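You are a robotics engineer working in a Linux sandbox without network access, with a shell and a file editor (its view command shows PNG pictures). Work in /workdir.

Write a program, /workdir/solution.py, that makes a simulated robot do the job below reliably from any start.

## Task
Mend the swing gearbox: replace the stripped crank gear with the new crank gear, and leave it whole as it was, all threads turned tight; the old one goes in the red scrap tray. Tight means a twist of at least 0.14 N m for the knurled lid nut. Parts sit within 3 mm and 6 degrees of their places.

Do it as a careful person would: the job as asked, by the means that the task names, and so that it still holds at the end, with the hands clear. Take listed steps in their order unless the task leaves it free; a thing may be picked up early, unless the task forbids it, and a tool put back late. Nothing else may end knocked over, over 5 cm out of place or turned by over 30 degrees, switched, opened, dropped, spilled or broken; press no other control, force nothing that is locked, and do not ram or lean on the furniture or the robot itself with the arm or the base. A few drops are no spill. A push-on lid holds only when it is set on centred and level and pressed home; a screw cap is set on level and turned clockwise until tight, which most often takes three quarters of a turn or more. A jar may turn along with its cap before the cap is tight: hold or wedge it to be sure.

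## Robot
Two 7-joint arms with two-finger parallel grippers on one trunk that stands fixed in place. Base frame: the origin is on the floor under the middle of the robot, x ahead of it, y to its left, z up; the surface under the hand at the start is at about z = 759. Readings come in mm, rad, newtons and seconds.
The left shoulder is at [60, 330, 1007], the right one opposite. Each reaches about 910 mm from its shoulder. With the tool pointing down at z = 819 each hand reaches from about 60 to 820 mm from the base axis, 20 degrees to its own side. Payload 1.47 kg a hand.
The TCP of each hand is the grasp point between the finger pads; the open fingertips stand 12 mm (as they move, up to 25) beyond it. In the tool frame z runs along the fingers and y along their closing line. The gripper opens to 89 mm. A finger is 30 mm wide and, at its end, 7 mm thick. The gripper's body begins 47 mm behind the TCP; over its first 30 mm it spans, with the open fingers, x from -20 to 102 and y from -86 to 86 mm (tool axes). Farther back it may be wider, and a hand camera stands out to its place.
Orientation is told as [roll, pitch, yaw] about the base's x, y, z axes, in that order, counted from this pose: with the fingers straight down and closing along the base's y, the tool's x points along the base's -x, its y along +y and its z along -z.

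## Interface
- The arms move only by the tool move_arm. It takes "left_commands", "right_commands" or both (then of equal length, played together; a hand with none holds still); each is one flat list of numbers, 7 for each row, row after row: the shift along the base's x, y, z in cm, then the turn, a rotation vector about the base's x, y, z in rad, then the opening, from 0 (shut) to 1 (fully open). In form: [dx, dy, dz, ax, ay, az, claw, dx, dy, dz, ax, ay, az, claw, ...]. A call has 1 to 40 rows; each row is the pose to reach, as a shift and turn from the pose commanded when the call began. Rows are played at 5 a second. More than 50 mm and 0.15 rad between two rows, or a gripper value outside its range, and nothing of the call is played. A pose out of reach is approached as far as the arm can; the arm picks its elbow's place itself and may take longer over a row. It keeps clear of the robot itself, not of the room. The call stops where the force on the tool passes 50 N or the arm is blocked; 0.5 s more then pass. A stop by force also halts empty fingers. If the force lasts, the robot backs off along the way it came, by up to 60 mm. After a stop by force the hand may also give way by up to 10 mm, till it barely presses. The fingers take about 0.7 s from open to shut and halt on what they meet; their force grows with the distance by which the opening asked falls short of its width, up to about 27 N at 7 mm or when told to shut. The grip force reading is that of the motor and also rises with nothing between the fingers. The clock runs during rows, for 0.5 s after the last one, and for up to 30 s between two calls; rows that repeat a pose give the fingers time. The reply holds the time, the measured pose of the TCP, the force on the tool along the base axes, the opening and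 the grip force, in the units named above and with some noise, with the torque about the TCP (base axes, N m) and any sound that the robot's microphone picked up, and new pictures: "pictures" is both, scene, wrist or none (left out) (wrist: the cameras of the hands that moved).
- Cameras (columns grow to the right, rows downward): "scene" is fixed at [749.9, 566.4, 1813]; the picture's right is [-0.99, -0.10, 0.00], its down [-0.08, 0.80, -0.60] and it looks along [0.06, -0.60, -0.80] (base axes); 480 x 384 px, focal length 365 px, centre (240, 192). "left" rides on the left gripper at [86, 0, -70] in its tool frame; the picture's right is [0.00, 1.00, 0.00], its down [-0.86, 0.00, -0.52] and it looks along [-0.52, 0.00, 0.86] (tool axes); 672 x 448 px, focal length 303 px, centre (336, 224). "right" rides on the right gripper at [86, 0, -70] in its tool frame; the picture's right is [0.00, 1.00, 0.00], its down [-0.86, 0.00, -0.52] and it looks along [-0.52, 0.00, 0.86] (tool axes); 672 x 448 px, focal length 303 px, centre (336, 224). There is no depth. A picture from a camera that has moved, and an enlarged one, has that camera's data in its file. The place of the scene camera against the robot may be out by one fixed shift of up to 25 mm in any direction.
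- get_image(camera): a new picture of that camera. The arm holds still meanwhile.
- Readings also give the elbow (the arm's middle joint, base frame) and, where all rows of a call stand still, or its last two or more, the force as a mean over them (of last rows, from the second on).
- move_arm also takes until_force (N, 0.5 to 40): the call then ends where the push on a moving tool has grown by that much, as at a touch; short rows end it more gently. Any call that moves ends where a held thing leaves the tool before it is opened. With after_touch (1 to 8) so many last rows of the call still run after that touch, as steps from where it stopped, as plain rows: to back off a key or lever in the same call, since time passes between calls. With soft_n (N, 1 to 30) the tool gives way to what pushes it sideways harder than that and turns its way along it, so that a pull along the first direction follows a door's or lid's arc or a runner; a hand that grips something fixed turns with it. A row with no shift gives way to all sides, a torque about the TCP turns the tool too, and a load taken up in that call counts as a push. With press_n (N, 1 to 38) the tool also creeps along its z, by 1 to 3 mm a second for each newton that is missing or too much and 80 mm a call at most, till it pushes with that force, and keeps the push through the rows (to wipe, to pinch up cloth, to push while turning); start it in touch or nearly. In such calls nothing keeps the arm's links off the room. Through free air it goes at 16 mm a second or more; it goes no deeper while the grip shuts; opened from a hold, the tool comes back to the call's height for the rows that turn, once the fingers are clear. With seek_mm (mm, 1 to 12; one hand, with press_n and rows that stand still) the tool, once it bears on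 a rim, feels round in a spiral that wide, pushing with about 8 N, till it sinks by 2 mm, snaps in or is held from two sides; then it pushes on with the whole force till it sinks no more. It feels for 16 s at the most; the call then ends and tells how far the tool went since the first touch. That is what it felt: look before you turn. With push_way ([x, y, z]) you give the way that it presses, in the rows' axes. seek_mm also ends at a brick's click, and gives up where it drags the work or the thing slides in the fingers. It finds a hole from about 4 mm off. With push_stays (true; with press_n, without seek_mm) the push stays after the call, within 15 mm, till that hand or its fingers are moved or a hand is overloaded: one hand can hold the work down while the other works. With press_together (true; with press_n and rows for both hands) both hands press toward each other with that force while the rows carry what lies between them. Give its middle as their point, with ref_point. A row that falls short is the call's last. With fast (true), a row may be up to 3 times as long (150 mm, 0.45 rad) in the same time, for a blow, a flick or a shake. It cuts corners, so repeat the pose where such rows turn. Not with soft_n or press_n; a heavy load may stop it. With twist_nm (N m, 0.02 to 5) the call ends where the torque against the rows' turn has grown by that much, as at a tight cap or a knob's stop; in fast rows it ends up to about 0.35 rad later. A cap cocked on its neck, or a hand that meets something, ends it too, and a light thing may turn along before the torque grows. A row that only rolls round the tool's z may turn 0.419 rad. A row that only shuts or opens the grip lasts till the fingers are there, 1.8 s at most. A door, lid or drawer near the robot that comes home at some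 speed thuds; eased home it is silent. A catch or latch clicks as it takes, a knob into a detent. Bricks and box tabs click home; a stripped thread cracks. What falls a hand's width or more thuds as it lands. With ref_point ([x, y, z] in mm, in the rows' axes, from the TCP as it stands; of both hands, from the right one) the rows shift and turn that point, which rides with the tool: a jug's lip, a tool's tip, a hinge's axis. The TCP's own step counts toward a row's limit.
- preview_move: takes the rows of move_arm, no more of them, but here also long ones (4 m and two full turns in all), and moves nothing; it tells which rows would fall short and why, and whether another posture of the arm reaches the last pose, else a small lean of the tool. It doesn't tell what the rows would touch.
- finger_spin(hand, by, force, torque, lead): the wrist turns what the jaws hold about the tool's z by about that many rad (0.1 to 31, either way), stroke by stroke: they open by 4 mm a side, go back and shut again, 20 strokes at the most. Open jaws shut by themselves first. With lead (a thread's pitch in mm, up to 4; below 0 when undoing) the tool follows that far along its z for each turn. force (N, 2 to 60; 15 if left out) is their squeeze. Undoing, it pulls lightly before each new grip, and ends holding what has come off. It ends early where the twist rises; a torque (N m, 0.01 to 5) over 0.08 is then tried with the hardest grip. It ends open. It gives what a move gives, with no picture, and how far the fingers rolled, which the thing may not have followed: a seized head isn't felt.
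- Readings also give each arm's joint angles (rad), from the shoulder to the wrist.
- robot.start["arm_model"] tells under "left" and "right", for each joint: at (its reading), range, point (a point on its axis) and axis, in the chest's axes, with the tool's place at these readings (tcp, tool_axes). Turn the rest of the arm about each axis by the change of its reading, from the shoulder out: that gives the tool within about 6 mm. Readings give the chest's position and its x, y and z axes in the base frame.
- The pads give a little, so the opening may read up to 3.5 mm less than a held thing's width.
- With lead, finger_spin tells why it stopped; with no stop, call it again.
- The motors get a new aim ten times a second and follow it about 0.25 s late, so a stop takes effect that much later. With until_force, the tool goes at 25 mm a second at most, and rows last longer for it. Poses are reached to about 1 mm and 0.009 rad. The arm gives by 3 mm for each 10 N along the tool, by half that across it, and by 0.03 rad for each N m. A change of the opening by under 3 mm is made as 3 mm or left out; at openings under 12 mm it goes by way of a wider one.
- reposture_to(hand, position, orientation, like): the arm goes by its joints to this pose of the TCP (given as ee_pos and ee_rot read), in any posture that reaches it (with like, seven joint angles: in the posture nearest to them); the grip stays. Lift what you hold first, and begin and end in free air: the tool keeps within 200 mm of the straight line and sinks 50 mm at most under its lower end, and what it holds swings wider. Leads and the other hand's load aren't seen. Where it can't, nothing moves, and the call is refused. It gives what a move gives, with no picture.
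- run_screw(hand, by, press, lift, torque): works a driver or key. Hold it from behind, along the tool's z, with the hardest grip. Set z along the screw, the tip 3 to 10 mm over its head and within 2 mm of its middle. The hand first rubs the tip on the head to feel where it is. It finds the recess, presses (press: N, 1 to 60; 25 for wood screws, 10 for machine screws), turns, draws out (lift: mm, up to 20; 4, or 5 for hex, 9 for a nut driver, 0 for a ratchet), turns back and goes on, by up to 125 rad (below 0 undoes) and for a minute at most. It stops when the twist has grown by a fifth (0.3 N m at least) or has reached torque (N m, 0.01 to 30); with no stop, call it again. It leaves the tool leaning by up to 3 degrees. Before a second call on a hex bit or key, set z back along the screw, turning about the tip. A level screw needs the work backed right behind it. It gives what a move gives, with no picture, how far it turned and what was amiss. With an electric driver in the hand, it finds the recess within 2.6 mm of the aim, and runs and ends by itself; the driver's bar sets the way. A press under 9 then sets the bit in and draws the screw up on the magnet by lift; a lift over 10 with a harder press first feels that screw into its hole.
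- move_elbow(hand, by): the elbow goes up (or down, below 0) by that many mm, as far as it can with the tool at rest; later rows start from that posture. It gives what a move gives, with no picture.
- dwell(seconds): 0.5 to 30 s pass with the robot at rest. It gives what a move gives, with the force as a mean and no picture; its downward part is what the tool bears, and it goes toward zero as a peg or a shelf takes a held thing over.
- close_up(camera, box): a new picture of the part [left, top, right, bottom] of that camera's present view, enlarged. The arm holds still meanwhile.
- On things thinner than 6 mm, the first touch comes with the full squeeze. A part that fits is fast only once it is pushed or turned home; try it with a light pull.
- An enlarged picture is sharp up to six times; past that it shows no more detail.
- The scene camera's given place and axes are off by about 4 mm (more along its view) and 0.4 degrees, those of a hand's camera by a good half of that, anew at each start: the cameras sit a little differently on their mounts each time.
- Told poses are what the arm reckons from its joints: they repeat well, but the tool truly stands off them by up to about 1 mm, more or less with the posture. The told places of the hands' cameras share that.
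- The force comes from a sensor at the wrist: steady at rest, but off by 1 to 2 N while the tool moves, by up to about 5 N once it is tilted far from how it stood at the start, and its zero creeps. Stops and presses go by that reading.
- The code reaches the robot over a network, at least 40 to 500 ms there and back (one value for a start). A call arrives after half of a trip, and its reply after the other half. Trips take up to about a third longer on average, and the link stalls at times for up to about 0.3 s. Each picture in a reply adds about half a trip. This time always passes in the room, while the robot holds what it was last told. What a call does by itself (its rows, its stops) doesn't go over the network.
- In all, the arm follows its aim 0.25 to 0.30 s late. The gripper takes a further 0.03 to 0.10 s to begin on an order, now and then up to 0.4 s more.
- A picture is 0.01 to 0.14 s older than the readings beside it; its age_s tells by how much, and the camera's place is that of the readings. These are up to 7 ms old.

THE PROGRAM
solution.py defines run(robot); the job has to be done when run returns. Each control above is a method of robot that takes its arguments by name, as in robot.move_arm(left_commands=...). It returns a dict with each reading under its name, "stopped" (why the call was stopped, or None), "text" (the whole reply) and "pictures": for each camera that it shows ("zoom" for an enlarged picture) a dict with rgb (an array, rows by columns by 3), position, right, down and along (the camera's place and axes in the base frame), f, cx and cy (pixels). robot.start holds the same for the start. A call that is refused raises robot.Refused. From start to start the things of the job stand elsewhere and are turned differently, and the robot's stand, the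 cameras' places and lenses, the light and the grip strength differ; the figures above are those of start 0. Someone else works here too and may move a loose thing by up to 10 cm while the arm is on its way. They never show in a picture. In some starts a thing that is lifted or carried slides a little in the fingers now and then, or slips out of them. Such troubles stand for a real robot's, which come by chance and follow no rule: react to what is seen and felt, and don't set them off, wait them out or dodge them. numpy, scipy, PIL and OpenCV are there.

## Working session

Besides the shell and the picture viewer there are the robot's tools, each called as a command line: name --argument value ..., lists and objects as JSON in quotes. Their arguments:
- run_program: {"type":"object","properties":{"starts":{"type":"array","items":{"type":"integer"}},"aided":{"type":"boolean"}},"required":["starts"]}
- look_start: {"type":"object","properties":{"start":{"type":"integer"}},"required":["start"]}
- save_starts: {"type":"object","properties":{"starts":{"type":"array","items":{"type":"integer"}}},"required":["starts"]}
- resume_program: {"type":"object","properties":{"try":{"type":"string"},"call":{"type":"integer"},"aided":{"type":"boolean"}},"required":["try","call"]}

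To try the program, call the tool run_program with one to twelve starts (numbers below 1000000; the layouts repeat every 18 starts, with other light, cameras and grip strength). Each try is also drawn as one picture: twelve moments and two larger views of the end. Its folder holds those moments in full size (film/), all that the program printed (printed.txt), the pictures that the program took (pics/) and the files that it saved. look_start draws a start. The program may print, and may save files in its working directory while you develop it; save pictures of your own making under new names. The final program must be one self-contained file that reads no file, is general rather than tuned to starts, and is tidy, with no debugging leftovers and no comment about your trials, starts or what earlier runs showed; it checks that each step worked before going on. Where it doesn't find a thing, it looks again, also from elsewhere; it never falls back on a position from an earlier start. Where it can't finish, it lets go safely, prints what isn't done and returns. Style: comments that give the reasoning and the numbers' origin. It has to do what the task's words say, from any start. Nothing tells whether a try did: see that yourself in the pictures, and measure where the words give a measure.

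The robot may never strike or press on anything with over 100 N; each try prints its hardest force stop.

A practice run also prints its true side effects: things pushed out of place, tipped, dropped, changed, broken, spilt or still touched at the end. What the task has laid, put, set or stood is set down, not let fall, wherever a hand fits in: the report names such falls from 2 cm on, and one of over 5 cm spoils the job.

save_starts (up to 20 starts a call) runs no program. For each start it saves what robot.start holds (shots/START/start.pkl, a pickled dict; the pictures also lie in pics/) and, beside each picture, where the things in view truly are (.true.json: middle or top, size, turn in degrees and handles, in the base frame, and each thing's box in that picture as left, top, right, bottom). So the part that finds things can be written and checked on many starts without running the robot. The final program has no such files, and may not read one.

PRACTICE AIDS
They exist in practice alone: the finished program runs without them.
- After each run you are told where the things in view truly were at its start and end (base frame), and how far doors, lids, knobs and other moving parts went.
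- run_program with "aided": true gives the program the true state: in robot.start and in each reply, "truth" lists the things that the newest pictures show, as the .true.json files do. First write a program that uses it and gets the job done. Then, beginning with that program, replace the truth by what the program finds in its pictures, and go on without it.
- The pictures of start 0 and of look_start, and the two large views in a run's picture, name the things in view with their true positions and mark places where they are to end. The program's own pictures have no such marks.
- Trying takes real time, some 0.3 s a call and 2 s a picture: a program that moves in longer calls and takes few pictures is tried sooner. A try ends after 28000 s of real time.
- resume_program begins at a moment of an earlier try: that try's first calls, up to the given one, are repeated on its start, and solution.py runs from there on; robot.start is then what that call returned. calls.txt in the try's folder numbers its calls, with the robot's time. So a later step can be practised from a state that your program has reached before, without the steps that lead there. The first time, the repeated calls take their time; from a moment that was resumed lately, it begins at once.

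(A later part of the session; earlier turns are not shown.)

```bash
cd /workdir; cat src/e_job.py
```

```text
# ---------------------------------------------------------------------------------------------
# Ways to hold a part
# ---------------------------------------------------------------------------------------------

def plain_grip(part, spin):
    """The tool's pose in the part's frame for the grip from above in which the part is fitted."""
    return Pose(UP * part.grip_height, hand_axes(spin))


def grips_on(part, point, closing, width):
    """All tool poses (in the part's frame) that put the pads on a hold without fouling the rest
    of the part, their width, and a cost for being shallow, thin or off centre."""
    spins = around(16)[:8] if isinstance(part.shape, Round) and closing is Y else [0]
    square = turn(swing(Y, closing)) @ DOWN
    spin, slant, flip, aside, depth = grid(spins, around(48), [0, PI],
                                           [0, -6, 6, -11, 11], [14, 9, 5, 3]).T
    axes = turn(UP, spin) @ turn(closing, slant) @ square @ turn(UP, flip)
    grips = Pose(point, axes) * Pose(np.stack([-aside, 0 * aside, depth - fingertip(width)], 1))
    x, y, z = np.moveaxis(grips.inverse()(part.shape.points[::3]), -1, 0)
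    fouled = z < -35  # the gripper's body begins at z = -47
    for corner in finger_blocks(width + 16)[:, 1] + 2:
        fouled |= (np.abs(x) < corner[0]) & (np.abs(y) < corner[1]) & (z < corner[2]) \
            & (np.abs(y) > width / 2 + 2)
    clear = ~fouled.any(1)
    cost = (aside / 13) ** 2 + (2.6 / depth) ** 2 + .3 * (width < 6)
    return grips[clear], width, cost[clear]


@functools.lru_cache(None)
def firm_grips(part):
    return [grips_on(part, *hold) for hold in part.holds]


def loose_grips(part, pose):
    """Grips across a part in any level direction. It settles between the pads as it likes, but
    they get it out of a corner where the firm ones don't fit in."""
    middle = part.shape.middle
    for closing in turn(UP, around(24)[:12] + .01) @ X @ pose.R:
        extent = (part.shape.points - middle) @ closing
        if np.ptp(extent) < OPEN - 16:
            point = middle + closing * (extent.max() + extent.min()) / 2
            yield grips_on(part, point, closing, np.ptp(extent))


def toppled(part, ups):
    """If a part is let go with one of these directions pointing up, the one that ends up so."""
    arms = part.shape.points - part.shape.points.mean(0)
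    for _ in range(400):  # a degree at a time, it falls away from its lowest point
        lowest = arms[(ups @ arms.T).argmin(1)]
        ups = unit(ups + .0175 * unit(lowest - ups * (lowest * ups).sum(1)[:, None]))
    return ups


@functools.lru_cache(None)
def rests(part):
    """Directions in a part's frame that may point up when it is let go. For each, how far from
    upright it then ends, even if it was tilted 6 degrees more, and how far it has to fall."""
    spins, tilts = grid(around(16), np.radians([0, 8, 16, *range(30, 181, 15)])).T
    ups, steeper = (turn(UP, spins) @ turn(Y, tilts + more) @ UP for more in (0, .1))
    ends = toppled(part, steeper)
    return ups, np.arccos(ends[:, 2]), length(swing(ups, ends))


def best_rests(part, grips, jaws):
    """For each grip, the best of these ways to set the part down before the hand meets the bench:
    the direction that is then up, and a cost, which is infinite if there is none."""
    ups, tilts, falls = rests(part)
    floor = (part.shape.points @ ups.T).min(0)
    lowest = np.array([(grip(hand_points(*jaws)) @ ups.T).min(0) for grip in grips])
    lean = np.arccos(np.clip(-grips.axis @ ups.T, -1, 1))
    # Held by one wall, the lid has a finger inside it, and must not be left to fall onto that.
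    costs = 3 * tilts + (10 if jaws.width < 6 else 1.5) * falls + lean ** 2 / 2
    costs[(lowest < floor + 1.5) | (lean > LEAN)] = np.inf
    return ups[costs.argmin(1)], costs.min(1)


# ---------------------------------------------------------------------------------------------
# The job
# ---------------------------------------------------------------------------------------------

BENCH_GUESS = np.array([550., 0., 759.])  # the middle of the robot's reach, at the told height
SEEN = .95  # a thing scores 1.2 to 1.8 where it is (see judge), and far less where it isn't
GLIMPSED = .55  # and from 0.9 on where the gearbox hides some of it
SHADED = .35  # between the fingers its colour is lost in the shade, and its edges alone give 0.7
SPARE = 12  # room under hand and load on their way
APPROACH = 45  # the last stretch to a grip runs straight along the fingers, and begins with a look
TIGHT = .18  # N m on the nut: the 0.14 asked, and 0.04 for the error of the wrist's reading
PITCH = .8  # of its M5 thread

# Wide looks: a point on the bench (gearbox frame) and a turn of the hand. The first round covers
# the work place, the others see behind the gearbox and farther out.
LOOKS = [[(-175, 0, 0), (-50, 0, 0), (75, 0, 0)],
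         [(120, 40, PI), (-80, -40, PI)],
         [(-40, -120, PI / 2), (-40, 160, -PI / 2), (-230, 0, -PI / 2), (140, -80, PI / 2)]]


class Job:
    def __init__(self, robot):
        self.robot = robot
        self.arms = [Arm(robot, 'left'), Arm(robot, 'right')]
        self.main = self.arm = None  # the arm that does the job, and the one now at work
        self.frame = self.bench = None
        self.spin = 0  # the main hand's yaw at the gearbox, in the gearbox frame
        self.spare = SPARE
        self.tried = []  # tool poses of the grips since a part was last picked up properly
        self.dead_ends = []  # and those at which one could not be set down
        self.home = {}  # each part's pose in the gearbox, as measured before it is taken off

    def steps(self):
        return [('find the gearbox, the tray and the new gear', self.survey),
                ('pull the knob off', lambda: self.take_off(KNOB)),
                ('unscrew the lid nut', lambda: self.take_off(NUT)),
                ('lift the lid off', lambda: self.take_off(LID)),
                ('lift the worm wheel out', lambda: self.take_off(WHEEL)),
                ('put the stripped gear into the scrap tray', self.scrap),
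                ('fit the new crank gear', lambda: self.put_on(NEW_GEAR)),
                ('fit the worm wheel', lambda: self.put_on(WHEEL)),
                ('fit the lid', lambda: self.put_on(LID)),
                ('screw the lid nut tight', lambda: self.put_on(NUT)),
                ('push the knob home', lambda: self.put_on(KNOB)),
                ('see that the stripped gear is still in the tray', self.review)]

    def persist(self, task, step):
        """Does a step. After a setback it sets aside what it holds and begins the step anew."""
        for _ in range(10):
            try:
                if self.arm and self.arm.held:
                    self.set_aside()
                return step()
            except (Setback, self.robot.Refused) as setback:
                print(f'{task}: {setback}; trying again')
        raise Stuck('it went wrong too often')

    # Getting about

    def overhead(self, way, opening):
        """The corners of a way that is drawn taut like a string over all that stands under it. Low
        is safe: from higher up, a part that slips out rolls farther."""
        arm, bench = self.arm, self.bench
        path = [arm.tool] + arm.route(way, step=5, angle=.05)[:-1]
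        lifts = np.zeros(len(path))
        if bench:  # until it is mapped, the hands stay far above everything
            points = arm.body(arm.opening if opening is None else opening)
            # At 22 mm plus the spare it also clears a part that someone has moved unnoticed.
            heights = np.maximum(bench.obstacles(tall=30), 22)
            lifts = np.maximum([self.spare - bench.gap(heights, pose(points)) for pose in path], 0)
        hull = upper_hull(lifts)
        knots = sorted({*hull, *range(0, len(path), 60)})  # under half a turn from one to the next
        corners = [arm.drawn_in(path[i] + np.interp(i, hull, lifts[hull]) * UP) for i in knots]
        return corners + [way[-1]] * bool(lifts[-1])

    def travel(self, goal, opening=None):
        """Goes to a pose by a way that is clear and that the arm can follow."""
        arm = self.arm
        arm.unwind()
        for way in arm.ways(arm.tool, goal):
            corners = self.overhead(way, opening)
            if arm.can_follow(corners):
                if corners[0].p[2] > arm.tool.p[2]:  # the jaws only change once they are clear
                    arm.move(corners[0])
                return arm.move(*corners[1:], opening=opening)
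        if not arm.held:
            arm.reset()
        raise Setback('the arm cannot get there')

    def viewpoint(self, point, distance, yaw, opening):
        """A clear pose from which the tool points at a place: from above, or leant if it is far."""
        arm = self.arm
        bearing = arm.bearing(point)
        yaw = bearing + PI + np.clip(wrap(yaw - bearing - PI), -TWIST, TWIST)
        for lean in np.arange(0, .9, .1):
            axes = hand_axes(yaw, turn(UP, bearing) @ -Y * lean)
            pose = Pose(point - distance * axes[:, 2], axes)
            if self.bench:
                gap = self.bench.gap(self.bench.obstacles(tall=30), pose(arm.body(opening)))
                pose = pose + UP * max(0, self.spare + 3 - gap)
            if arm.stretch(pose) < STRETCH:
                break
        return arm.drawn_in(pose)

    def withdraw(self, arm):
        """Takes a hand back beside the trunk, where it is out of the other's way and view."""
        self.arm = arm
        place = arm.shoulder + [190, 90 * arm.sign, 90]
        twist = np.clip(arm.roll, -2, 2)
        self.travel(Pose(place, hand_axes(arm.bearing(place) + PI + twist)), OPEN)

    def use(self, arm):
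        if arm is not self.arm:
            self.withdraw(self.arm)
            self.arm = arm
            arm.reset()
            if arm.white is None:
                self.look_around(LOOKS[0])

    # Finding things

    def look_around(self, looks):
        """Wide views from 290 mm up. The first ones of a camera also serve to calibrate it."""
        arm, shots = self.arm, []
        for x, y, spin in looks:
            yaw = self.frame.heading + self.spin + spin
            self.travel(self.viewpoint(self.frame([x, y, 0]), 290, yaw, OPEN), OPEN)
            shots.append(arm.snapshot())
        if arm.white is None:
            arm.white = bench_colour(*(picture['rgb'] for picture, _, _ in shots))
            arm.shift = camera_shift([picture for picture, _, _ in shots], shots[0][1])
        views = [arm.view(*shot) for shot in shots]
        if self.bench:
            self.bench.learn(views)
        return views

    def look_closely(self, point, distance, zoom):
        """Three views of a place. The camera rides beside the tool, so turning the hand moves it;
        it then sweeps a circle of 102 mm, which has to keep off the furniture."""
        views, aim = [], point
        if self.bench:
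            roomy = self.bench.cells[~self.bench.within(self.bench.tall, 120)]
            aim = np.append(roomy[np.argmin(length(roomy - point)), :2], point[2])
        for twist in np.array([2.1, 0, -2.1]) * np.copysign(1, self.arm.roll):
            yaw = self.arm.bearing(aim) + PI + twist
            self.travel(self.viewpoint(aim, distance, yaw, OPEN), OPEN)
            views.append(self.arm.close_up(point, zoom))
        return views

    def inspect(self, part, pose, reach, spread, least=GLIMPSED):
        """Fits a part near a pose in one new close view. None if it isn't there like that."""
        view = self.arm.close_up(pose(part.shape.middle), 1.8 if part is LID else 3.3)
        spread = np.array(spread) * [1, 1, 1, 1, 1, part is LID]
        # A coarse search can end on the wrong one of two parallel edges, so a fine one competes.
        poses = fit(part, [view], [pose], reach, spread)
        poses.append(refine(part.shape, pose, [view], spread, (1, .5, .2)))
        score, found = best_of(part, poses, [view])
        return found if score > least else None

    def first_sight(self):
        """The gearbox's rough pose, and the views that show it. If the first pictures don't, the
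        hands spread out and turn, so that their fingers hide other parts of the bench."""
        pictures = dict(self.robot.start['pictures'])
        for attempt in range(3):
            views = [View(pictures[arm.side], bench_colour(pictures[arm.side]['rgb']),
                          arm.tool, arm.opening) for arm in self.arms]
            scene = View(pictures['scene'], bench_colour(pictures['scene']['rgb']))
            floors = BENCH_GUESS[2] + np.arange(-75, 76, 25)
            frame, score = find_gearbox(views + [scene], BENCH_GUESS, 700, floors, 12)
            if score > .25:
                return frame, views
            for arm in self.arms:
                place = arm.shoulder + [400, (150 * attempt - 130) * arm.sign, 130]
                goal = Pose(place, hand_axes(arm.bearing(place) + arm.sign * (1 - attempt * 2.)))
                arm.move(*arm.ways(arm.tool, goal)[0])
                pictures[arm.side] = arm.snapshot()[0]
            pictures['scene'] = self.robot.get_image(camera='scene')['pictures']['scene']
        raise Stuck('the gearbox is nowhere to be seen')

    def choose_arm(self, views):
        """The arm that must reach the gearbox from above and has the least stretch to the rest.
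        Its camera best points away from the motor."""
        loose = [blobs(thing, views, self.frame.p, 260, self.frame.p[2], 1)[0] * [1, 1, 0]
                 + UP * self.frame.p[2] for thing in (NEW_GEAR, TRAY)]

        def cost(choice):
            arm, spin = choice
            at_seats = Pose(self.frame([KNOB.seat, NUT.seat]) + 30 * UP,
                            hand_axes(self.frame.heading + spin))
            stretch = max(arm.stretch(at_seats).max(), arm.stretch(Pose(loose, DOWN)).max())
            return stretch + 1000 * (not arm.reaches(at_seats).all()) + 40 * spin
        self.main, self.spin = min(((arm, spin) for arm in self.arms for spin in (0, PI)), key=cost)

    def set_frame(self, knob, nut):
        """The feet of knob and nut sit on the long shaft and the stud, and so give the frame."""
        seen, drawn = knob - nut, KNOB.seat - NUT.seat
        axes = turn(UP, np.arctan2(seen[1], seen[0]) - np.arctan2(drawn[1], drawn[0]))
        self.frame = Pose((knob + nut) / 2 - axes @ (KNOB.seat + NUT.seat) / 2, axes)

    def foot_of(self, part, views, rise):
        """Where a part on top of the gearbox stands. rise is how far the height may be off."""
        pose, = fit(part, views, [Pose(self.frame(part.seat))], [12, 12, rise],
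                    [3, 3, rise / 7, 0, 0, 0])
        if judge(part, pose, views) < GLIMPSED:
            raise Setback(f'the {part.name} does not show on the gearbox')
        return pose.p

    def measure_gearbox(self, views):
        """With the height known, each view places knob and nut by itself. What is left of the
< truncated lines 286-462 >
...            cost += costs[clear] + extra + (PI - (pose * grips[clear]).tilt) ** 2 / 2
                    ways += [(cost[i], arm, grips[clear][i], jaws, ups[i])
                             for i in peaks(grips[clear].R.reshape(-1, 9), -cost, .25, 12)]
                left = ~clear
        return [way[1:] for way in sorted(ways, key=lambda way: way[0])[:60]]

    def resting_place(self, arm, part, grip, jaws, up, origin, floor=0):
        """The best pose in which to let go of a part, with its direction `up` pointing up: on the
        bench or, with floor, in the tray. origin is the tool's pose from which it is carried."""
        bench, shape = self.bench, part.shape
        room, pitch = bench.room(floor, part), 2 if floor else 6
        spots = bench.cells[::pitch, ::pitch][room[::pitch, ::pitch] > part.bulk]
        spots = spots[length(spots - self.frame.p) < 330]
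        tilted = Pose([0, 0, 0], turn(swing(up, UP)))
        lowest = shape.points[np.argmin(shape.points @ up)]
        foot = -tilted(shape.middle) * [1, 1, 0] + UP * (floor - lowest @ up)
        poses = Pose(spots[:, None], turn(UP, self.frame.heading + around(24))) * (tilted + foot)
        poses = poses[arm.reaches(poses * grip)]
        tools = poses * grip
        # It needs room as it is let go, and also once it has toppled over its lowest point.
        end, = toppled(part, up[None])
        fallen = Pose([0, 0, 0]).about(lowest, turn(swing(end, up)))
        sample = shape.points[::len(shape.points) // 60]
        free = room[bench.index(poses(np.vstack([sample, fallen(sample)])))].min(1)
        # A short, low carry with little turning, to a roomy place that is well within reach. A part
        # that slips out on the way should stay out of the nook, and rolls on by up to 150 mm.
        way = origin.p + np.linspace(0, 1, 12)[:, None, None] * (tools.p - origin.p)
        heights = bench.obstacles(part, part.bulk, 30) + 150 * bench.nook
        under_way = heights[bench.index(way)].mean(0)
        to_edge = bench.distance(bench.beyond)[bench.index(poses.p)]
        cost = (length(tools.p - origin.p) * (1 + under_way / 40)
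                + 15 * np.abs(arm.twist(tools) - arm.twist(origin))
                + 30 * tools.angle_to(origin) * (PI - tools.tilt)  # leant, the whole arm turns
                + 200 * sum(tools.angle_to(tool) < .3 for tool in self.dead_ends)
                + 6 * np.maximum(35 - free, 0) + np.maximum(arm.stretch(tools) - 570, 0)
                + 1.5 * np.maximum(150 - to_edge, 0) + 6 * np.maximum(60 - to_edge, 0))
        grips = [(tools, jaws)]
        if not floor:
            next_grip = Pose(poses.p + UP * part.grip_height, poses.R @ hand_axes(self.spin))
            handy = self.main.stretch(Pose(next_grip.p + 60 * UP, DOWN)) < STRETCH - 5
            if end[2] < .95:  # the grip that stands it up will have the camera beyond its top
                camera = bench.index(poses(fallen(85 * UP)))
                cost += 6 * np.maximum(70 - bench.distance(bench.housing > 30)[camera], 0)
            elif part is LID and up[2] > .95:  # there is only one grip to fit it with
                handy = self.main.reaches(next_grip)
                grips.append((next_grip, part.jaws))
            cost += 1000 * ~handy
        ranking = np.argsort(cost)
        for batch in np.array_split(ranking[free[ranking] > 6][:1500], 10):
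            for hands, jaws in grips:
                batch = batch[self.clear_grips(part, hands[batch], jaws, 6)]
            if len(batch):
                return poses[batch[0]]
        return None

    # Handling

    def take(self, part, grip, jaws):
        """Looks at the part once more from close by, grips it and lifts it free."""
        arm, bench, (opening, width) = self.arm, self.bench, jaws
        pose = bench.where[part]
        self.tried.append(pose * grip)
        self.travel(pose * grip * Pose(-APPROACH * UP), opening)
        loose = 0 if pose.upright else .06
        pose = self.inspect(part, pose, [8, 8, 0], [2, 2, 15 * loose, loose, loose, .05])
        bench.forget(part)
        if pose is None:
            raise Setback(f'the {part.name} is not where it was')
        pinned = self.on_pin(part, pose)
        if length(self.frame.local(pose.p) - part.seat) < 3:  # frame and camera are that good
            self.home.setdefault(part, pose)
        tool = pose * grip
        arm.move(tool * Pose(-30 * UP))
        arm.align(tool * Pose(-30 * UP))
        if arm.feel(tool, force=5) > 4:
            arm.move(arm.tool * Pose(-30 * UP))
            raise Setback(f'the fingers met something on their way to the {part.name}')
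        if part is NUT and pinned:
            arm.spin(by=-30, lead=-PITCH, force=60)
            if 'come off' not in arm.stopped:
                arm.set_jaws(opening)
                raise Setback('the nut has not come off its thread')
            pose = pose + UP * (arm.tool.p[2] - tool.p[2])
        arm.set_jaws(0)
        if abs(arm.opening - width) > max(4, .3 * width):
            arm.set_jaws(opening)
            arm.move(arm.tool * Pose(-30 * UP))
            raise Setback(f'the fingers did not close on the {part.name}')
        load = arm.tool.inverse() * pose
        arm.load = load + Y * (grip.inverse().p - load.p)  # the fingers centre it
        arm.held, arm.jaws = part, jaws
        rise, pull = self.frame.p[2] + part.pin + 6 - pose.p[2] if pinned else 10, 12
        if part is KNOB and pinned:  # a push fit holds with up to 30 N, under which the arm gives
            rise, pull = rise + 15, 35
        if arm.feel(arm.tool + UP * rise, pull) > 4:
            self.let_go(part, None)
            raise Setback(f'the {part.name} is caught')

    def let_go(self, part, pose):
        """Opens and backs away. pose is where the part stays, or None if that has to be seen."""
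        arm = self.arm
        arm.held = None
        arm.set_jaws(arm.jaws.opening)
        if pose is not None:
            self.bench.where[part] = pose
        arm.move(arm.tool * Pose(-APPROACH * UP))

    def set_down(self, pose):
        """Lowers the held part until it is felt to rest, and only then lets go."""
        arm, part = self.arm, self.arm.held
        tool = pose * arm.load.inverse()
        self.dead_ends.append(tool)
        self.travel(tool + 25 * UP)
        if arm.feel(tool + -10 * UP) > 10 + 12:  # more than it could have slid in the fingers
            self.bench.block(pose.p)
            raise Setback(f'something is in the way under the {part.name}')
        self.dead_ends.pop()
        # From under 10 degrees even the slim knob and nut fall onto their feet.
        level = turn(swing(pose.axis, UP)) @ pose.R
        standing = Pose(self.bench.rest(part, Pose(pose.p, level)).p, level)
        self.let_go(part, standing if pose.tilt < .17 else None)

    def set_aside(self):
        """Sets the held part down on a free place of the bench, or else on whatever is under it."""
        arm, part = self.arm, self.arm.held
        grip = arm.load.inverse()
        ups, _ = best_rests(part, grip[None], arm.jaws)
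        pose = self.resting_place(arm, part, grip, arm.jaws, ups[0], arm.tool)
        if pose is not None and len(self.dead_ends) < 4:
            return self.set_down(pose)
        self.dead_ends = []
        arm.feel(arm.tool + UP * (self.bench.level - arm.tool.p[2]))
        self.let_go(part, None)

    def shift(self, part):
        """Takes a part that has fallen over or is out of the main arm's plain reach, in whatever
        grip and hand will do, and sets it down as upright and handy as that grip allows."""
        lying = self.locate(part)
        for choices in (firm_grips(part), loose_grips(part, lying)):
            for arm, grip, jaws, up in self.slanted_ways(part, choices):
                start = lying * grip
                pose = self.resting_place(arm, part, grip, jaws, up, start)
                if pose is None:
                    continue
                self.use(arm)
                there, _ = arm.ways(arm.tool, start * Pose(-APPROACH * UP))
                lifted, end = start + 60 * UP, pose * grip
                if any(arm.can_follow([*there, start, lifted, *carry, end])
                       for carry in arm.ways(lifted, end + 60 * UP)):
                    self.take(part, grip, jaws)
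                    return self.set_down(pose)
        self.bench.forget(part)
        raise Setback(f'there is no way to take hold of the {part.name}')

    def make_ready(self, part, on_bench=False):
        """Sees to it that the part stands where the main arm can take it; returns that grip."""
        for _ in range(4):  # one shift turns a part by about 90 degrees
            grip, raised = self.plain_way(part), self.locate(part).p[2] > self.bench.level + 2
            if grip is not None and not (on_bench and raised):
                return grip
            self.shift(part)
        raise Setback(f'the {part.name} will not stand up')

    def pick_up(self, part):
        grip = self.make_ready(part)
        self.use(self.main)
        self.take(part, grip, part.jaws)
        self.tried, self.dead_ends = [], []

    def insert(self, part, home):
        """Slips the held part onto its pin, down to its seat or to where it has to be driven."""
        arm = self.arm
        axes = home.R @ hand_axes(self.spin)
        seat = home.p[2]
        tip = seat + part.pin - part.seat[2]

        def tool_at(height):
            return Pose([*home.p[:2], height] - axes @ arm.load.p, axes)

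        def foot():
            return (arm.tool * arm.load).p[2]

        def check_grip():
            """A part slides in the fingers along its own axis, if at all."""
            spread = [.4, .4, 3, .03, .03, 0]
            pose = self.inspect(part, arm.tool * arm.load, [0, 0, 8], spread, SHADED)
            if pose is None or pose.tilt > .09:
                raise Setback(f'the {part.name} does not sit straight in the fingers')
            arm.load = arm.tool.inverse() * pose

        self.travel(tool_at(max(tip, self.frame.p[2] + PINS[-1][2]) + 14))
        check_grip()
        arm.feel(tool_at(tip + 4))
        arm.align(tool_at(foot()))
        # A gear on the teeth of the other is 6 mm too high. The nut's thread begins 3.5 mm over its
        # seat and the knob's snap 2 mm, and on the tips of their pins they are at least 9 mm high.
        enough = seat + (6 if part in (NUT, KNOB) else 3)
        arm.feel(tool_at(seat - 3))
        if foot() > enough:
            arm.press(6, seek_mm=3)
            arm.feel(arm.tool + UP * (seat - 3 - foot()))
        if foot() > enough:
            check_grip()
        if foot() > enough:
            arm.feel(arm.tool + UP * (tip + 6 - foot()), force=16)
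            raise Setback(f'the {part.name} does not go down on its pin')

    def tighten(self):
        """Returns whether the nut ran down its four turns of thread and then took the torque."""
        arm = self.arm
        arm.held = None  # the jaws let go of it between the strokes
        rolled = arm.spin(by=30, lead=PITCH, force=30, torque=TIGHT)
        if 'rose to the torque' not in arm.stopped:
            return False
        # A little more for safety, as far as the pads hold: they slip at 0.2 to 0.4 N m.
        arm.spin(calls=1, by=6, force=60, torque=1.4 * TIGHT)
        return rolled > 15

    def push_knob(self):
        """Returns whether the knob snapped home. Push fits take up to 30 N."""
        for force in (15, 25, 35):
            if not self.arm.snapped:
                self.arm.press(force, seek_mm=3)
        return self.arm.snapped

    # The steps

    def take_off(self, part):
        if self.on_pin(part, self.locate(part)):
            self.pick_up(part)
            self.set_aside()
        self.make_ready(part, on_bench=True)

    def scrap(self):
        arm, bench = self.main, self.bench
        if TRAY not in bench.where:
            self.find_tray()
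        self.pick_up(OLD_GEAR)
        yaw = yaw_and_lean(arm.tool)[0]
        self.travel(self.viewpoint(bench.where[TRAY].p, 80, yaw, arm.opening))
        if not self.tray_in_place():
            raise Setback('the tray is not where it was')
        # To reach a far tray the hand leans, and the gear comes down on its rim first.
        for lean in (0, .2, -.2, .4, -.4, .6, -.6):
            grip = arm.load.inverse()
            up = turn(grip.R[:, 1], lean) @ UP
            pose = self.resting_place(arm, OLD_GEAR, grip, arm.jaws, up, arm.tool, TRAY_FLOOR)
            if pose is not None:
                break
        else:
            raise Setback('the tray is out of reach')
        self.set_down(pose)
        if not self.scrapped():
            raise Setback('the stripped gear does not lie in the tray')

    def scrapped(self):
        """Whether new pictures show the stripped gear within the tray's walls."""
        where, pose, middle = self.bench.where, self.locate(OLD_GEAR), OLD_GEAR.shape.middle
        self.travel(self.viewpoint(pose(middle), 200, yaw_and_lean(self.arm.tool)[0], OPEN), OPEN)
        if self.inspect(OLD_GEAR, pose, [8, 8, 0], [2, 2, 0, 0, 0, 0], SEEN) is None:
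            self.find(OLD_GEAR)
        if not self.tray_in_place():
            self.find_tray()
        return (np.abs(where[TRAY].local(where[OLD_GEAR](middle))) < [42, 32, 28]).all()

    def put_on(self, part):
        arm = self.main
        home = self.home.get(OLD_GEAR if part is NEW_GEAR else part) or self.frame * Pose(part.seat)
        self.pick_up(part)
        arm.snapped = False
        self.insert(part, home)
        fast = self.tighten() if part is NUT else self.push_knob() if part is KNOB else True
        self.let_go(part, home)
        self.travel(home * plain_grip(part, self.spin) + APPROACH * UP, part.jaws.opening)
        pose = self.inspect(part, home, [0, 0, 8], [.5, .5, 3, .04, .04, .03], SEEN)
        seated = pose is not None and self.on_pin(part, pose) and pose.p[2] < home.p[2] + 3.5
        if not seated or pose.tilt > .07:
            self.bench.forget(part)
            raise Setback(f'the {part.name} does not sit right')
        if not fast:
            raise Setback(f'the {part.name} is not fast')

    def review(self):
        if not self.scrapped():
            self.scrap()

    def finish(self):
        """Leaves the hands empty and clear, whatever has happened."""
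        try:
            if self.arm:
                self.persist('take the hand clear', lambda: self.withdraw(self.arm))
        except Stuck as trouble:
            print(f'The hand is not clear: {trouble}.')


def run(robot):
    job = Job(robot)
    steps = job.steps()
    try:
        while steps:
            job.persist(*steps[0])
            steps.pop(0)
        print('The gearbox is mended.')
    except Exception as trouble:  # of whatever kind, the hand still has to let go safely
        print(f'Giving up: {trouble}. Not done: ' + '; '.join(task for task, _ in steps) + '.')
    job.finish()
```

```bash
cd /workdir; sed -n 280,466p src/e_job.py
```

```text
        if judge(part, pose, views) < GLIMPSED:
            raise Setback(f'the {part.name} does not show on the gearbox')
        return pose.p

    def measure_gearbox(self, views):
        """With the height known, each view places knob and nut by itself. What is left of the
        camera's error, 1 to 2 mm, turns with the hand and so can be told from their true places."""
        feet = np.array([[self.foot_of(part, [view], 0) for part in (KNOB, NUT)] for view in views])
        axes = np.array([view.tool.R[:, :2] for view in views])
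        means = feet.mean(1)
        error = np.linalg.lstsq(np.vstack(axes - axes.mean(0)), np.ravel(means - means.mean(0)))[0]
        self.arm.shift = self.arm.shift - [*error, 0]
        self.set_frame(*(feet.mean(0) - axes.mean(0) @ error))

    def touch_bench(self):
        """The bench's height: pictures tell it to 2 mm, a touch with the shut fingers to 0.5."""
        arm, bench = self.arm, self.bench
        spots = bench.cells[::5, ::5][bench.room(0, None)[::5, ::5] > 35]
        spots = spots[np.argsort(length(spots - self.frame.p))]
        tools = Pose(spots + UP * fingertip(0), hand_axes(self.frame.heading + self.spin))
        heights = bench.obstacles()
        for tool in tools[arm.reaches(tools)]:
            if bench.gap(heights, tool(hand_points(0))) > -1:
                self.travel(tool + 15 * UP, 0)
                if 1 < arm.feel(tool + -8 * UP) < 15:
                    return arm.tool.p[2] - fingertip(0)
                break
        return bench.level

    def survey(self):
        self.bench = None
        self.frame, first_views = self.first_sight()
        self.choose_arm(first_views)
        self.withdraw(next(arm for arm in self.arms if arm is not self.main))
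        self.arm = self.main
        wide = self.look_around(LOOKS[0])
        floors = self.frame.p[2] + np.arange(-40, 41, 8)
        self.frame, _ = find_gearbox(wide, self.frame.p, 40, floors, 5)
        close = self.look_closely(self.frame([-8, 0, 85]), 70, 2)
        self.set_frame(*(self.foot_of(part, close, 20) for part in (KNOB, NUT)))
        self.map_bench(wide)
        self.frame = self.frame + UP * (self.touch_bench() - self.bench.level)
        self.measure_gearbox(close)
        self.map_bench(wide)
        self.find_tray(wide)
        self.find(NEW_GEAR, wide)

    def map_bench(self, views):
        self.bench = Bench(self.frame, views)
        for part in (KNOB, NUT, LID, WHEEL, OLD_GEAR):
            self.bench.where[part] = self.frame * Pose(part.seat)

    def sightings(self, thing, views=None):
        """Yields places where the thing may be, each with the wide views so far, looking farther
        as they run out. Those near the hand, which has just missed or lost it, come first."""
        bench, hand, tried = self.bench, self.arm.tool.p, []

        def places(views):
            search = thing, views, self.frame.p, 330, bench.level
            yield from blobs(*search, 3, bench.bias(thing, hand))
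            if isinstance(thing.shape, Round):
                yield from likenesses(*search, 1, bench.bias(thing, hand))

        for looks in LOOKS:
            if not (views and looks is LOOKS[0]):
                views = (views or []) + self.look_around(looks)
            for place in places(views):
                if all(length(place - other) > thing.bulk for other in tried):
                    tried.append(place)
                    yield place, views
            if looks is LOOKS[0] and thing in bench.last_seen:
                yield bench.last_seen[thing], views

    def fit_tray(self, views, place, yaws):
        foot = [place[0], place[1], self.bench.level]
        guesses = [Pose(foot, turn(UP, yaw)) for yaw in yaws]
        poses = fit(TRAY, views, guesses, [30, 30, 0], [8, 8, 0, 0, 0, .15], keep=2)
        score, pose = best_of(TRAY, poses, views)
        self.bench.forget(TRAY)
        if score > .8:
            self.bench.note(TRAY, pose)
        return TRAY in self.bench.where

    def tray_in_place(self):
        """Whether a new picture shows the tray about where it was."""
        pose, view = self.bench.where.get(TRAY), self.arm.view(*self.arm.snapshot())
        return pose is not None and self.fit_tray([view], pose.p, [pose.heading])

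    def find_tray(self, views=None):
        for place, views in self.sightings(TRAY, views):
            if self.fit_tray(views, place, around(36)[:18]):
                return
        raise Stuck('the scrap tray is nowhere to be seen')

    def matches(self, part, views):
        """Yields poses in which the part may lie, with their scores. Its colour in the close views
        tells the middle better than the wide ones did, unless glare or shade has changed that."""
        bench = self.bench
        for place, _ in self.sightings(part, views):
            close = self.look_closely(place, *((160, 1.5) if part is LID else (80, 3)))
            spot, = blobs(part, close, place, 2 * part.bulk, bench.level, 1, bench.bias(part, place))
            for middle in (spot, place):
                yield recognise(part, close, middle, bench.doubt(part))

    def find(self, part, views=None):
        """Searches for a part, wherever and whichever way up it lies. A poor match is only taken
        once all other places have been tried."""
        best, best_score = None, GLIMPSED
        self.spare = SPARE + 1.5 * part.bulk  # until it is found, it may lie on top of anything
        for pose, score in self.matches(part, views):
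            if score > best_score:
                best, best_score = pose, score
            if score > SEEN:
                break
        if best is None:
            raise Stuck(f'the {part.name} is nowhere to be seen')
        self.spare = SPARE
        self.bench.note(part, self.bench.rest(part, best))

    def locate(self, part):
        if part not in self.bench.where:
            self.find(part)
        return self.bench.where[part]

    # Planning

    def on_pin(self, part, pose):
        """Beside its pin, even the slim end of the nut would stand 8.5 mm off."""
        foot = self.frame.local(pose.p)
        return (length((foot - part.seat)[:2]) < 6 and part.seat[2] - 4 < foot[2] < part.pin + 1
                and pose.tilt < .1)

    def clear_grips(self, part, tools, jaws, margin):
        """At which of these tool poses the hand can come, shut, open and go untouched."""
        heights, clear = self.bench.obstacles(part, margin), np.ones(len(tools.p), bool)
        for back in np.linspace(0, APPROACH, 4):
            points = hand_points(jaws.opening) if back else hand_points(*jaws)
            clear[clear] = self.bench.gap(heights, (tools[clear] * Pose(-back * UP))(points)) > 1
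        return clear

    def failures(self, tools):
        """How often a grip like each of these has been in vain, so that another is tried next."""
        counts = np.zeros(len(tools.p))
        for tool in self.tried:
            counts += (length(tools.p - tool.p) < 10) & (tools.angle_to(tool) < .5)
        return counts

    def plain_way(self, part):
        """The plain grip in which the main arm can take the part as it stands, or None."""
        arm, pose = self.main, self.locate(part)
        if self.on_pin(part, pose):
            return plain_grip(part, self.spin)
        if not pose.upright:
            return None
        # A round part can be taken from any side. Taken as before, it goes back turned as it was;
        # failing that, the wrist should have little to turn on the way.
        spins = around(1 if part is LID else 24)
        grips = plain_grip(part, self.spin + spins)
        tools = pose * grips
        failures = self.failures(tools)
        turning = arm.twist(tools) - arm.twist(self.frame * grips[0])
        costs = np.where(spins, PI + np.abs(turning), 0) + 10 * failures
        for margin in (6, 4):
            clear = self.clear_grips(part, tools, part.jaws, margin)
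            clear &= arm.reaches(tools) & (failures < 2)
            if clear.any():
                return grips[clear][np.argmin(costs[clear])]
        return None

    def slanted_ways(self, part, choices):
        """Ways to take a part as it lies and set it down more upright or nearer, best first."""
        pose, ways = self.locate(part), []
        for arm, (grips, width, costs) in itertools.product(self.arms, choices):
            failures = self.failures(pose * grips)
            costs = costs + .6 * (arm is not self.main) + 3 * failures
            left = arm.reaches(pose * grips) & (failures < 2)
            # In a tight corner the fingers come with less room to spare, at a cost.
            for spare, margin, extra in ((16, 6, 0), (12, 2, .4), (8, 0, 1)):
                grips, costs, jaws = grips[left], costs[left], Jaws(width + spare, width)
                clear = self.clear_grips(part, pose * grips, jaws, margin)
                if clear.any():
                    ups, cost = best_rests(part, grips[clear], jaws)
                    cost += costs[clear] + extra + (PI - (pose * grips[clear]).tilt) ** 2 / 2
                    ways += [(cost[i], arm, grips[clear][i], jaws, ups[i])
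                             for i in peaks(grips[clear].R.reshape(-1, 9), -cost, .25, 12)]
                left = ~clear
        return [way[1:] for way in sorted(ways, key=lambda way: way[0])[:60]]
```

```bash
cd /workdir; cat src/c_bench.py src/d_arm.py
```

```text
# ---------------------------------------------------------------------------------------------
# What stands where
# ---------------------------------------------------------------------------------------------

class Bench:
    """The bench as heights on a grid in the gearbox frame, with the poses of the loose things."""

    CELL, HALF = 2, 450

    def __init__(self, frame, views):
        self.frame, self.level = frame, frame.p[2]
        self.where, self.last_seen = {}, {}  # poses that hold now, and middles that no longer may
        across = np.arange(-self.HALF, self.HALF + 1, self.CELL)
        x, y = np.meshgrid(across, across, indexing='ij')
        self.cells = frame(np.dstack([x, y, 0 * x]).reshape(-1, 3)).reshape(x.shape + (3,))
        self.housing = np.zeros(x.shape, np.float32)
        for x0, x1, y0, y1, top in HOUSING:
            self.housing[(x >= x0) & (x <= x1) & (y >= y0) & (y <= y1)] = top
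        for x0, y0, top in PINS:
            self.housing[np.hypot(x - x0, y - y0) <= 2.6] = top
        # On the base plate between box and motor there is hardly room for the fingers.
        self.nook = (self.housing == 8) & (x > 0) & (y > 0)
        self.known = self.within(self.housing > 0, 25)  # 25 mm for its shadow
        self.beside = self.within(self.housing > 0, 70) & ~self.known
        self.learn(views)

    def distance(self, mask):
        """For each cell, how far the nearest cell of the mask is."""
        return self.CELL * cv2.distanceTransform(np.uint8(~mask), cv2.DIST_L2, 5)

    def within(self, mask, radius):
        return self.distance(mask) <= radius

    def learn(self, views):
        """Notes where these views show bare bench top, and what that leaves unexplained."""
        for view in views:
            # The room's floor can have the bench's colour, but a sharp step lies between them:
            # so the bench is what is pale, smooth and in one piece with the gearbox's surroundings.
            logs = view.logs(view.sample(np.float32(view.rgb), self.cells))
            tone = logs.mean(2)
            smooth = ndimage.gaussian_gradient_magnitude(tone, 1.5) < .012
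            pale = (tone > -.5) & (np.ptp(ndimage.gaussian_filter(logs, (1, 1, 0)), axis=2) < .15)
            patches = ndimage.label(ndimage.binary_opening(smooth & pale, iterations=3))[0]
            counts = np.bincount(patches[self.beside], minlength=patches.max() + 1)
            counts[0] = 0
            self.known |= self.within((counts > 300)[patches], 4) & view.sees(self.cells, 3)
        # Stains and specks under 24 mm are no obstacles, and pale patches elsewhere are no bench.
        patches = ndimage.label(~self.within(~self.within(self.known, 12), 12))[0]
        self.top = patches == patches[self.index(self.frame.p)]
        # Between the robot and the bench is only air. Anything else that isn't known counts as
        # an obstacle, and where it is over 110 mm across, as a tall one (or the bench's end).
        bearing = np.int32(np.degrees(np.arctan2(self.cells[..., 1], self.cells[..., 0])))
        ranges, front = length(self.cells[..., :2]), np.full(361, np.inf)
        np.minimum.at(front, bearing[self.top], ranges[self.top])
        front = ndimage.maximum_filter1d(front, 5, mode='wrap')
        self.clutter = ~self.top & (ranges > front[bearing] + 30)
        self.tall = self.within(self.distance(~self.clutter) > 55, 60)
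        self.beyond = self.tall | ~(self.top | self.clutter)

    def index(self, points):
        cells = np.rint((self.frame.local(points)[..., :2] + self.HALF) / self.CELL).astype(int)
        cells = np.clip(cells, 0, len(self.housing) - 1)
        return cells[..., 0], cells[..., 1]

    def footprint(self, thing, pose):
        points, heights = pose(thing.shape.points), np.zeros_like(self.housing)
        np.maximum.at(heights, self.index(points), points[:, 2] - self.level)
        return ndimage.grey_closing(heights, 3)

    def note(self, thing, pose):
        """Notes where a thing was seen, which also accounts for the bench that it hides."""
        self.where[thing] = pose
        if np.abs(pose(thing.shape.middle)[2] - self.level) < 20:
            self.known |= self.within(self.footprint(thing, pose) > 0, 8)
            self.learn([])

    def forget(self, thing):
        if thing in self.where:
            self.last_seen[thing] = self.where.pop(thing)(thing.shape.middle)

    def block(self, point):
        """Notes that something unseen stands at this place."""
        self.known &= length(self.cells - point) > 30
        self.learn([])

    def solids(self, without=None):
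        others = [self.footprint(thing, pose) for thing, pose in self.where.items()
                  if thing is not without]
        return np.max([self.housing] + others, 0)

    def obstacles(self, without=None, margin=4, tall=500):
        """Heights to keep above, widened by margin. Small unknown things count as 30 mm high."""
        heights = np.maximum(self.solids(without), np.where(self.tall, tall, 30 * self.clutter))
        disc = cv2.getStructuringElement(cv2.MORPH_ELLIPSE, (2 * (margin // self.CELL) + 1,) * 2)
        return cv2.dilate(np.float32(heights), disc)

    def gap(self, heights, points):
        """By how much the lowest of these points clears the heights."""
        return (points[..., 2] - self.level - heights[self.index(points)]).min(-1)

    def supports(self, part):
        """The broad surfaces on which a part could lie; a pose off by 2 mm still meets them."""
        return ndimage.grey_erosion(self.solids(part), 3)

    def bias(self, thing, near):
        """A function that rates places for a thing's middle: not off the bench, within a solid or
        in mid-air, and rather near the given point and away from the furniture."""
        solids, size = self.solids(thing), thing.bulk + 1
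        low = ndimage.grey_erosion(solids, 3)
        high = ndimage.grey_dilation(solids, size) + 1.6 * thing.bulk
        odds = -.15 * self.within(self.tall, 20) - (self.distance(self.top) > 40)

        def rate(points):
            cells, heights = self.index(points), points[:, 2] - self.level
            return (odds[cells] - ((heights < low[cells]) | (heights > high[cells]))
                    - .0005 * length((points - near)[:, :2]))
        return rate

    def doubt(self, part):
        """A function that rates how unlikely it is for the part to lie in a pose: in mid-air, sunk
        into something, or just where something else is that looks like it."""
        supports, props = self.supports(part), ndimage.grey_dilation(self.solids(part), 3)
        # The open box has the lid's size and colour, and the round parts are alike in outline.
        doubles = [self.frame(48 * UP)] if part is LID else [
            pose(thing.shape.middle) for thing, pose in self.where.items()
            if isinstance(thing.shape, Round) and thing is not part]

        def rate(pose):
            if any(length(pose(part.shape.middle) - double) < 9 for double in doubles):
                return 2.
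            points = pose(part.shape.points)
            amiss = max(self.gap(props, points), -self.gap(supports, points))
            return np.clip(.03 * (amiss - 3), 0, .3)
        return rate

    def rest(self, part, pose):
        """A seen pose made tidy: level if it nearly is, and lying on what is under it."""
        shape = part.shape
        level = pose.tilt < 2.5 / shape.radius
        if isinstance(shape, Shell):
            axes = turn(UP, pose.heading) if level else pose.R
        else:  # a round part's y is taken level, as the best line to close the fingers along
            axes = self.frame.R if level else \
                turn(UP, np.arctan2(pose.axis[1], pose.axis[0])) @ turn(Y, pose.tilt)
        pose = pose.about(shape.middle, axes)
        gap = self.gap(self.supports(part), pose(shape.points))
        return pose + UP * (-gap if abs(gap) < 4.5 else 0)

    def room(self, floor, without):
        """For each cell of the bench top (floor 0) or the tray's floor, the free room round it."""
        return self.distance(~self.top | (np.abs(self.solids(without) - floor) > 2))


# ---------------------------------------------------------------------------------------------
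# An arm with its camera
# ---------------------------------------------------------------------------------------------

STRETCH = 640  # from the shoulder to the wrist's hinge; the arm is straight at 649
TWIST = 2.65  # the last joint ends at 3.1 either way; the elbow's swing adds up to 0.4
LEAN = 1.15  # leant further, the gripper's body would meet the bench before the fingertips
GENTLE = 3  # the least touch that stands out from the 1 to 2 N misread in motion


class Arm:
    def __init__(self, robot, side):
        self.robot, self.side, self.sign = robot, side, 1 if side == 'left' else -1
        self.shoulder = np.array(robot.start['chest position']) + [60, 330 * self.sign, 0]
        self.held = self.load = None  # the part in the fingers, and its pose in the tool frame
        self.jaws = None  # how they hold it
        self.snapped = False  # whether a snap was heard since this was last cleared
        self.white = self.shift = None  # the camera's calibration
        self.read(robot.start)
        self.claw = self.opening / OPEN
        picture = robot.start['pictures'][side]
        axes = np.array([picture['right'], picture['down'], picture['along']]).T
        self.mount = self.tool.inverse() * Pose(picture['position'], axes)
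        self.lens = picture['f'], np.array([picture['cx'], picture['cy']])

    def read(self, reply):
        """Takes in a reply's readings, and notices if the held part is gone."""
        turned = Rotation.from_euler('xyz', reply[self.side + '_ee_rot']).as_matrix()
        self.tool = Pose(reply[self.side + '_ee_pos'], turned @ DOWN)
        self.opening = reply[self.side + '_width']
        self.joints = np.array(reply[self.side + '_joint angles'])
        self.roll = self.sign * self.joints[6]
        self.elbow = reply[self.side + '_elbow'][2] - self.shoulder[2]
        self.stopped = reply.get('stopped') or ''
        self.snapped |= bool(re.search('heard: .*snap', reply.get('text', '')))
        if self.held and ('left the tool' in self.stopped or self.opening < 6 < self.jaws.width):
            self.held = None
            raise Setback('it slipped out of the fingers')

    def body(self, opening):
        """Points all over the hand, as it is and at another opening, and its load (tool frame)."""
        load = [self.load(self.held.shape.points)] if self.held else []
        return np.vstack([hand_points(round(self.opening), round(opening))] + load)

    # Reach

    def bearing(self, point):
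        return np.arctan2(point[..., 1] - self.shoulder[1], point[..., 0] - self.shoulder[0])

    def twist(self, tool):
        """About where the last joint stands: zero with the camera pointing away from the arm."""
        return wrap(yaw_and_lean(tool)[0] - self.bearing(tool.p) - PI)

    def stretch(self, tool):
        """By the arm model, the wrist's hinge lies 247 mm behind the TCP and 76 off its axis."""
        way = tool.p - 247 * tool.axis - self.shoulder
        return np.hypot((way * tool.axis).sum(-1), length(np.cross(way, tool.axis)) - 76)

    def reaches(self, tool):
        """Whether the hand gets to these poses, and to 60 mm over them."""
        stretch = np.maximum(self.stretch(tool), self.stretch(tool + 60 * UP))
        return (stretch < STRETCH) & (np.abs(self.twist(tool)) < TWIST) & (tool.tilt > PI - LEAN)

    def drawn_in(self, tool):
        """This pose, brought as much nearer to the shoulder as it takes to reach it."""
        nearer = tool + np.arange(0, 300, 2)[:, None] * (turn(UP, self.bearing(tool.p)) @ -X)
        return nearer[np.argmax(self.stretch(nearer) < STRETCH)]

    # Motion

    def ways(self, start, goal):
        """Two lists of poses that lead to a goal: the hand can turn the short way round or the
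        long one. The way that leaves the last joint nearer to its middle comes first."""
        short = wrap(yaw_and_lean(goal)[0] - yaw_and_lean(start)[0])
        twist = self.roll + wrap(self.twist(start) - self.roll)
        twist -= wrap(self.bearing(goal.p) - self.bearing(start.p))
        sweeps = sorted([short, short - np.copysign(2 * PI, short)], key=lambda by: abs(twist + by))
        return [glide(start, goal, sweep, 1 + int(abs(sweep) / 3)) for sweep in sweeps]

    def route(self, goals, step, angle=.14):
        """Poses through these goals in steps that fit a row, with a halt at each goal."""
        start, poses = self.tool, []
        for goal in goals:
            (yaw, lean), (last_yaw, last_lean) = yaw_and_lean(start), yaw_and_lean(goal)
            sweep = wrap(last_yaw - yaw)
            count = 1 + int(max(length(goal.p - start.p) / step,
                                (abs(sweep) + length(last_lean - lean)) / angle))
            poses += glide(start, goal, sweep, count) + [goal]
            start = goal
        return poses

    def commands(self, poses):
        """Rows are reckoned from the measured pose, so that errors don't add up. Their turns count
        on past half a turn, or a preview would take the hand all the way back there."""
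        rows, turned = [], np.zeros(3)
        for pose in poses:
            vector = Rotation.from_matrix(pose.R @ self.tool.R.T).as_rotvec()
            turned = min(vector, vector - 2 * PI * unit(vector), key=lambda v: length(v - turned))
            rows += [*(pose.p - self.tool.p) / 10, *turned, min(self.claw, 1)]
        return {self.side + '_commands': list(map(float, rows))}

    def play(self, poses, **options):
        for first in range(0, len(poses), 40):
            reply = self.robot.move_arm(**self.commands(poses[first:first + 40]), **options)
            self.read(reply)
            if 'out of reach' in reply['text']:
                self.stopped = 'out of reach'
            if self.stopped:
                return

    def move(self, *goals, opening=None):
        """Through free air."""
        if opening is not None:
            self.claw = opening / OPEN
        # Carried at 125 mm/s, a part that slips out is not flung along and tipped over.
        self.play(self.route(goals, step=25 if self.held else 45))
        if self.stopped:
            raise Setback('the arm was stopped: ' + self.stopped)

    def reset(self):
        """Takes the empty hand high over the bench, and there back to the arm's first posture."""
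        place, angles, joints = (self.robot.start[self.side + reading]
                                 for reading in ('_ee_pos', '_ee_rot', '_joint angles'))
        high = self.drawn_in(self.tool + UP * (place[2] - self.tool.p[2]))
        self.play(self.route([high], step=45))
        if self.tool.p[2] > place[2] - 100:  # on its way by the joints it may sink by 50 mm
            with contextlib.suppress(self.robot.Refused):
                self.read(self.robot.reposture_to(hand=self.side, position=place,
                                                  orientation=angles, like=joints))

    def unwind(self):
        """A move close by the shoulder can wind its first and third joint up toward their ends at
        3.05. And leaning the hand can flip the wrist over (its hinge then reads below zero), or
        swing the elbow down and in until the trunk blocks it."""
        if (np.abs(self.joints[[0, 2]]).max() > 2.2 or self.joints[5] < 0) and not self.held:
            self.reset()
        elif self.elbow < 60:
            self.read(self.robot.move_elbow(hand=self.side, by=200))

    def misses(self, goal):
        """How far the tool is from a goal: distance and angle."""
        return length(goal.p - self.tool.p), goal.angle_to(self.tool)

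    def align(self, goal):
        """Gets there exactly. The joints' play leaves an error of about 1 mm, which repeats as
        long as the hand comes from the same side: so it backs off and comes again."""
        for _ in range(3):
            distance, angle = self.misses(goal)
            if distance < .5 and angle < .008:
                return
            self.move(goal * Pose(-8 * UP), goal)
        distance, angle = self.misses(goal)
        if distance > 3 or angle > .05:
            raise Setback('the hand does not get there')

    def feel(self, goal, force=GENTLE):
        """Goes slowly toward a goal until it touches, and tells how far short it stopped. Since the
        force is misread in motion, a touch only counts when a firmer go gets no farther."""
        for firmer in (0, 4, 4, 4):
            before = self.tool.p
            self.play(self.route([goal], step=3), until_force=force + firmer)
            if not self.stopped or (firmer and length(self.tool.p - before) < 1):
                break
        return self.misses(goal)[0]

    def press(self, force, **options):
        self.play([self.tool] * 3, press_n=force, **options)

    def set_jaws(self, opening):
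        self.claw = opening / OPEN
        self.play([self.tool] * 3)

    def spin(self, calls=4, **options):
        """Turns the nut stroke by stroke until that stops, which takes several calls. Tells how
        far the fingers have rolled."""
        rolled = 0
        for _ in range(calls):
            reply = self.robot.finger_spin(hand=self.side, **options)
            self.read(reply)
            self.claw = self.opening / OPEN
            rolled += sum(map(float, re.findall(r'rolled: (-?[\d.]+)', reply['text'])))
            if self.stopped:
                break
        return rolled

    def can_follow(self, goals):
        rows = self.commands(self.route(goals, step=150, angle=.5)[:40])
        try:
            return 'fall short' not in self.robot.preview_move(**rows)['text']
        except self.robot.Refused:  # more than two full turns in all
            return False

    # Camera

    def snapshot(self):
        picture = self.robot.get_image(camera=self.side)['pictures'][self.side]
        return picture, self.tool, self.opening

    def view(self, picture, tool, opening):
        return View(picture, self.white, tool, opening, self.shift)

    def close_up(self, point, zoom):
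        focal, centre = self.lens
        seen = (self.tool * self.mount).local(point)
        half = centre / zoom
        corner = np.clip(centre + focal * seen[:2] / seen[2], half, 2 * centre - half) - half
        box = np.concatenate([corner, corner + 2 * half]).astype(int).tolist()
        picture = self.robot.close_up(camera=self.side, box=box)['pictures']['zoom']
        return self.view(picture, self.tool, self.opening)
```

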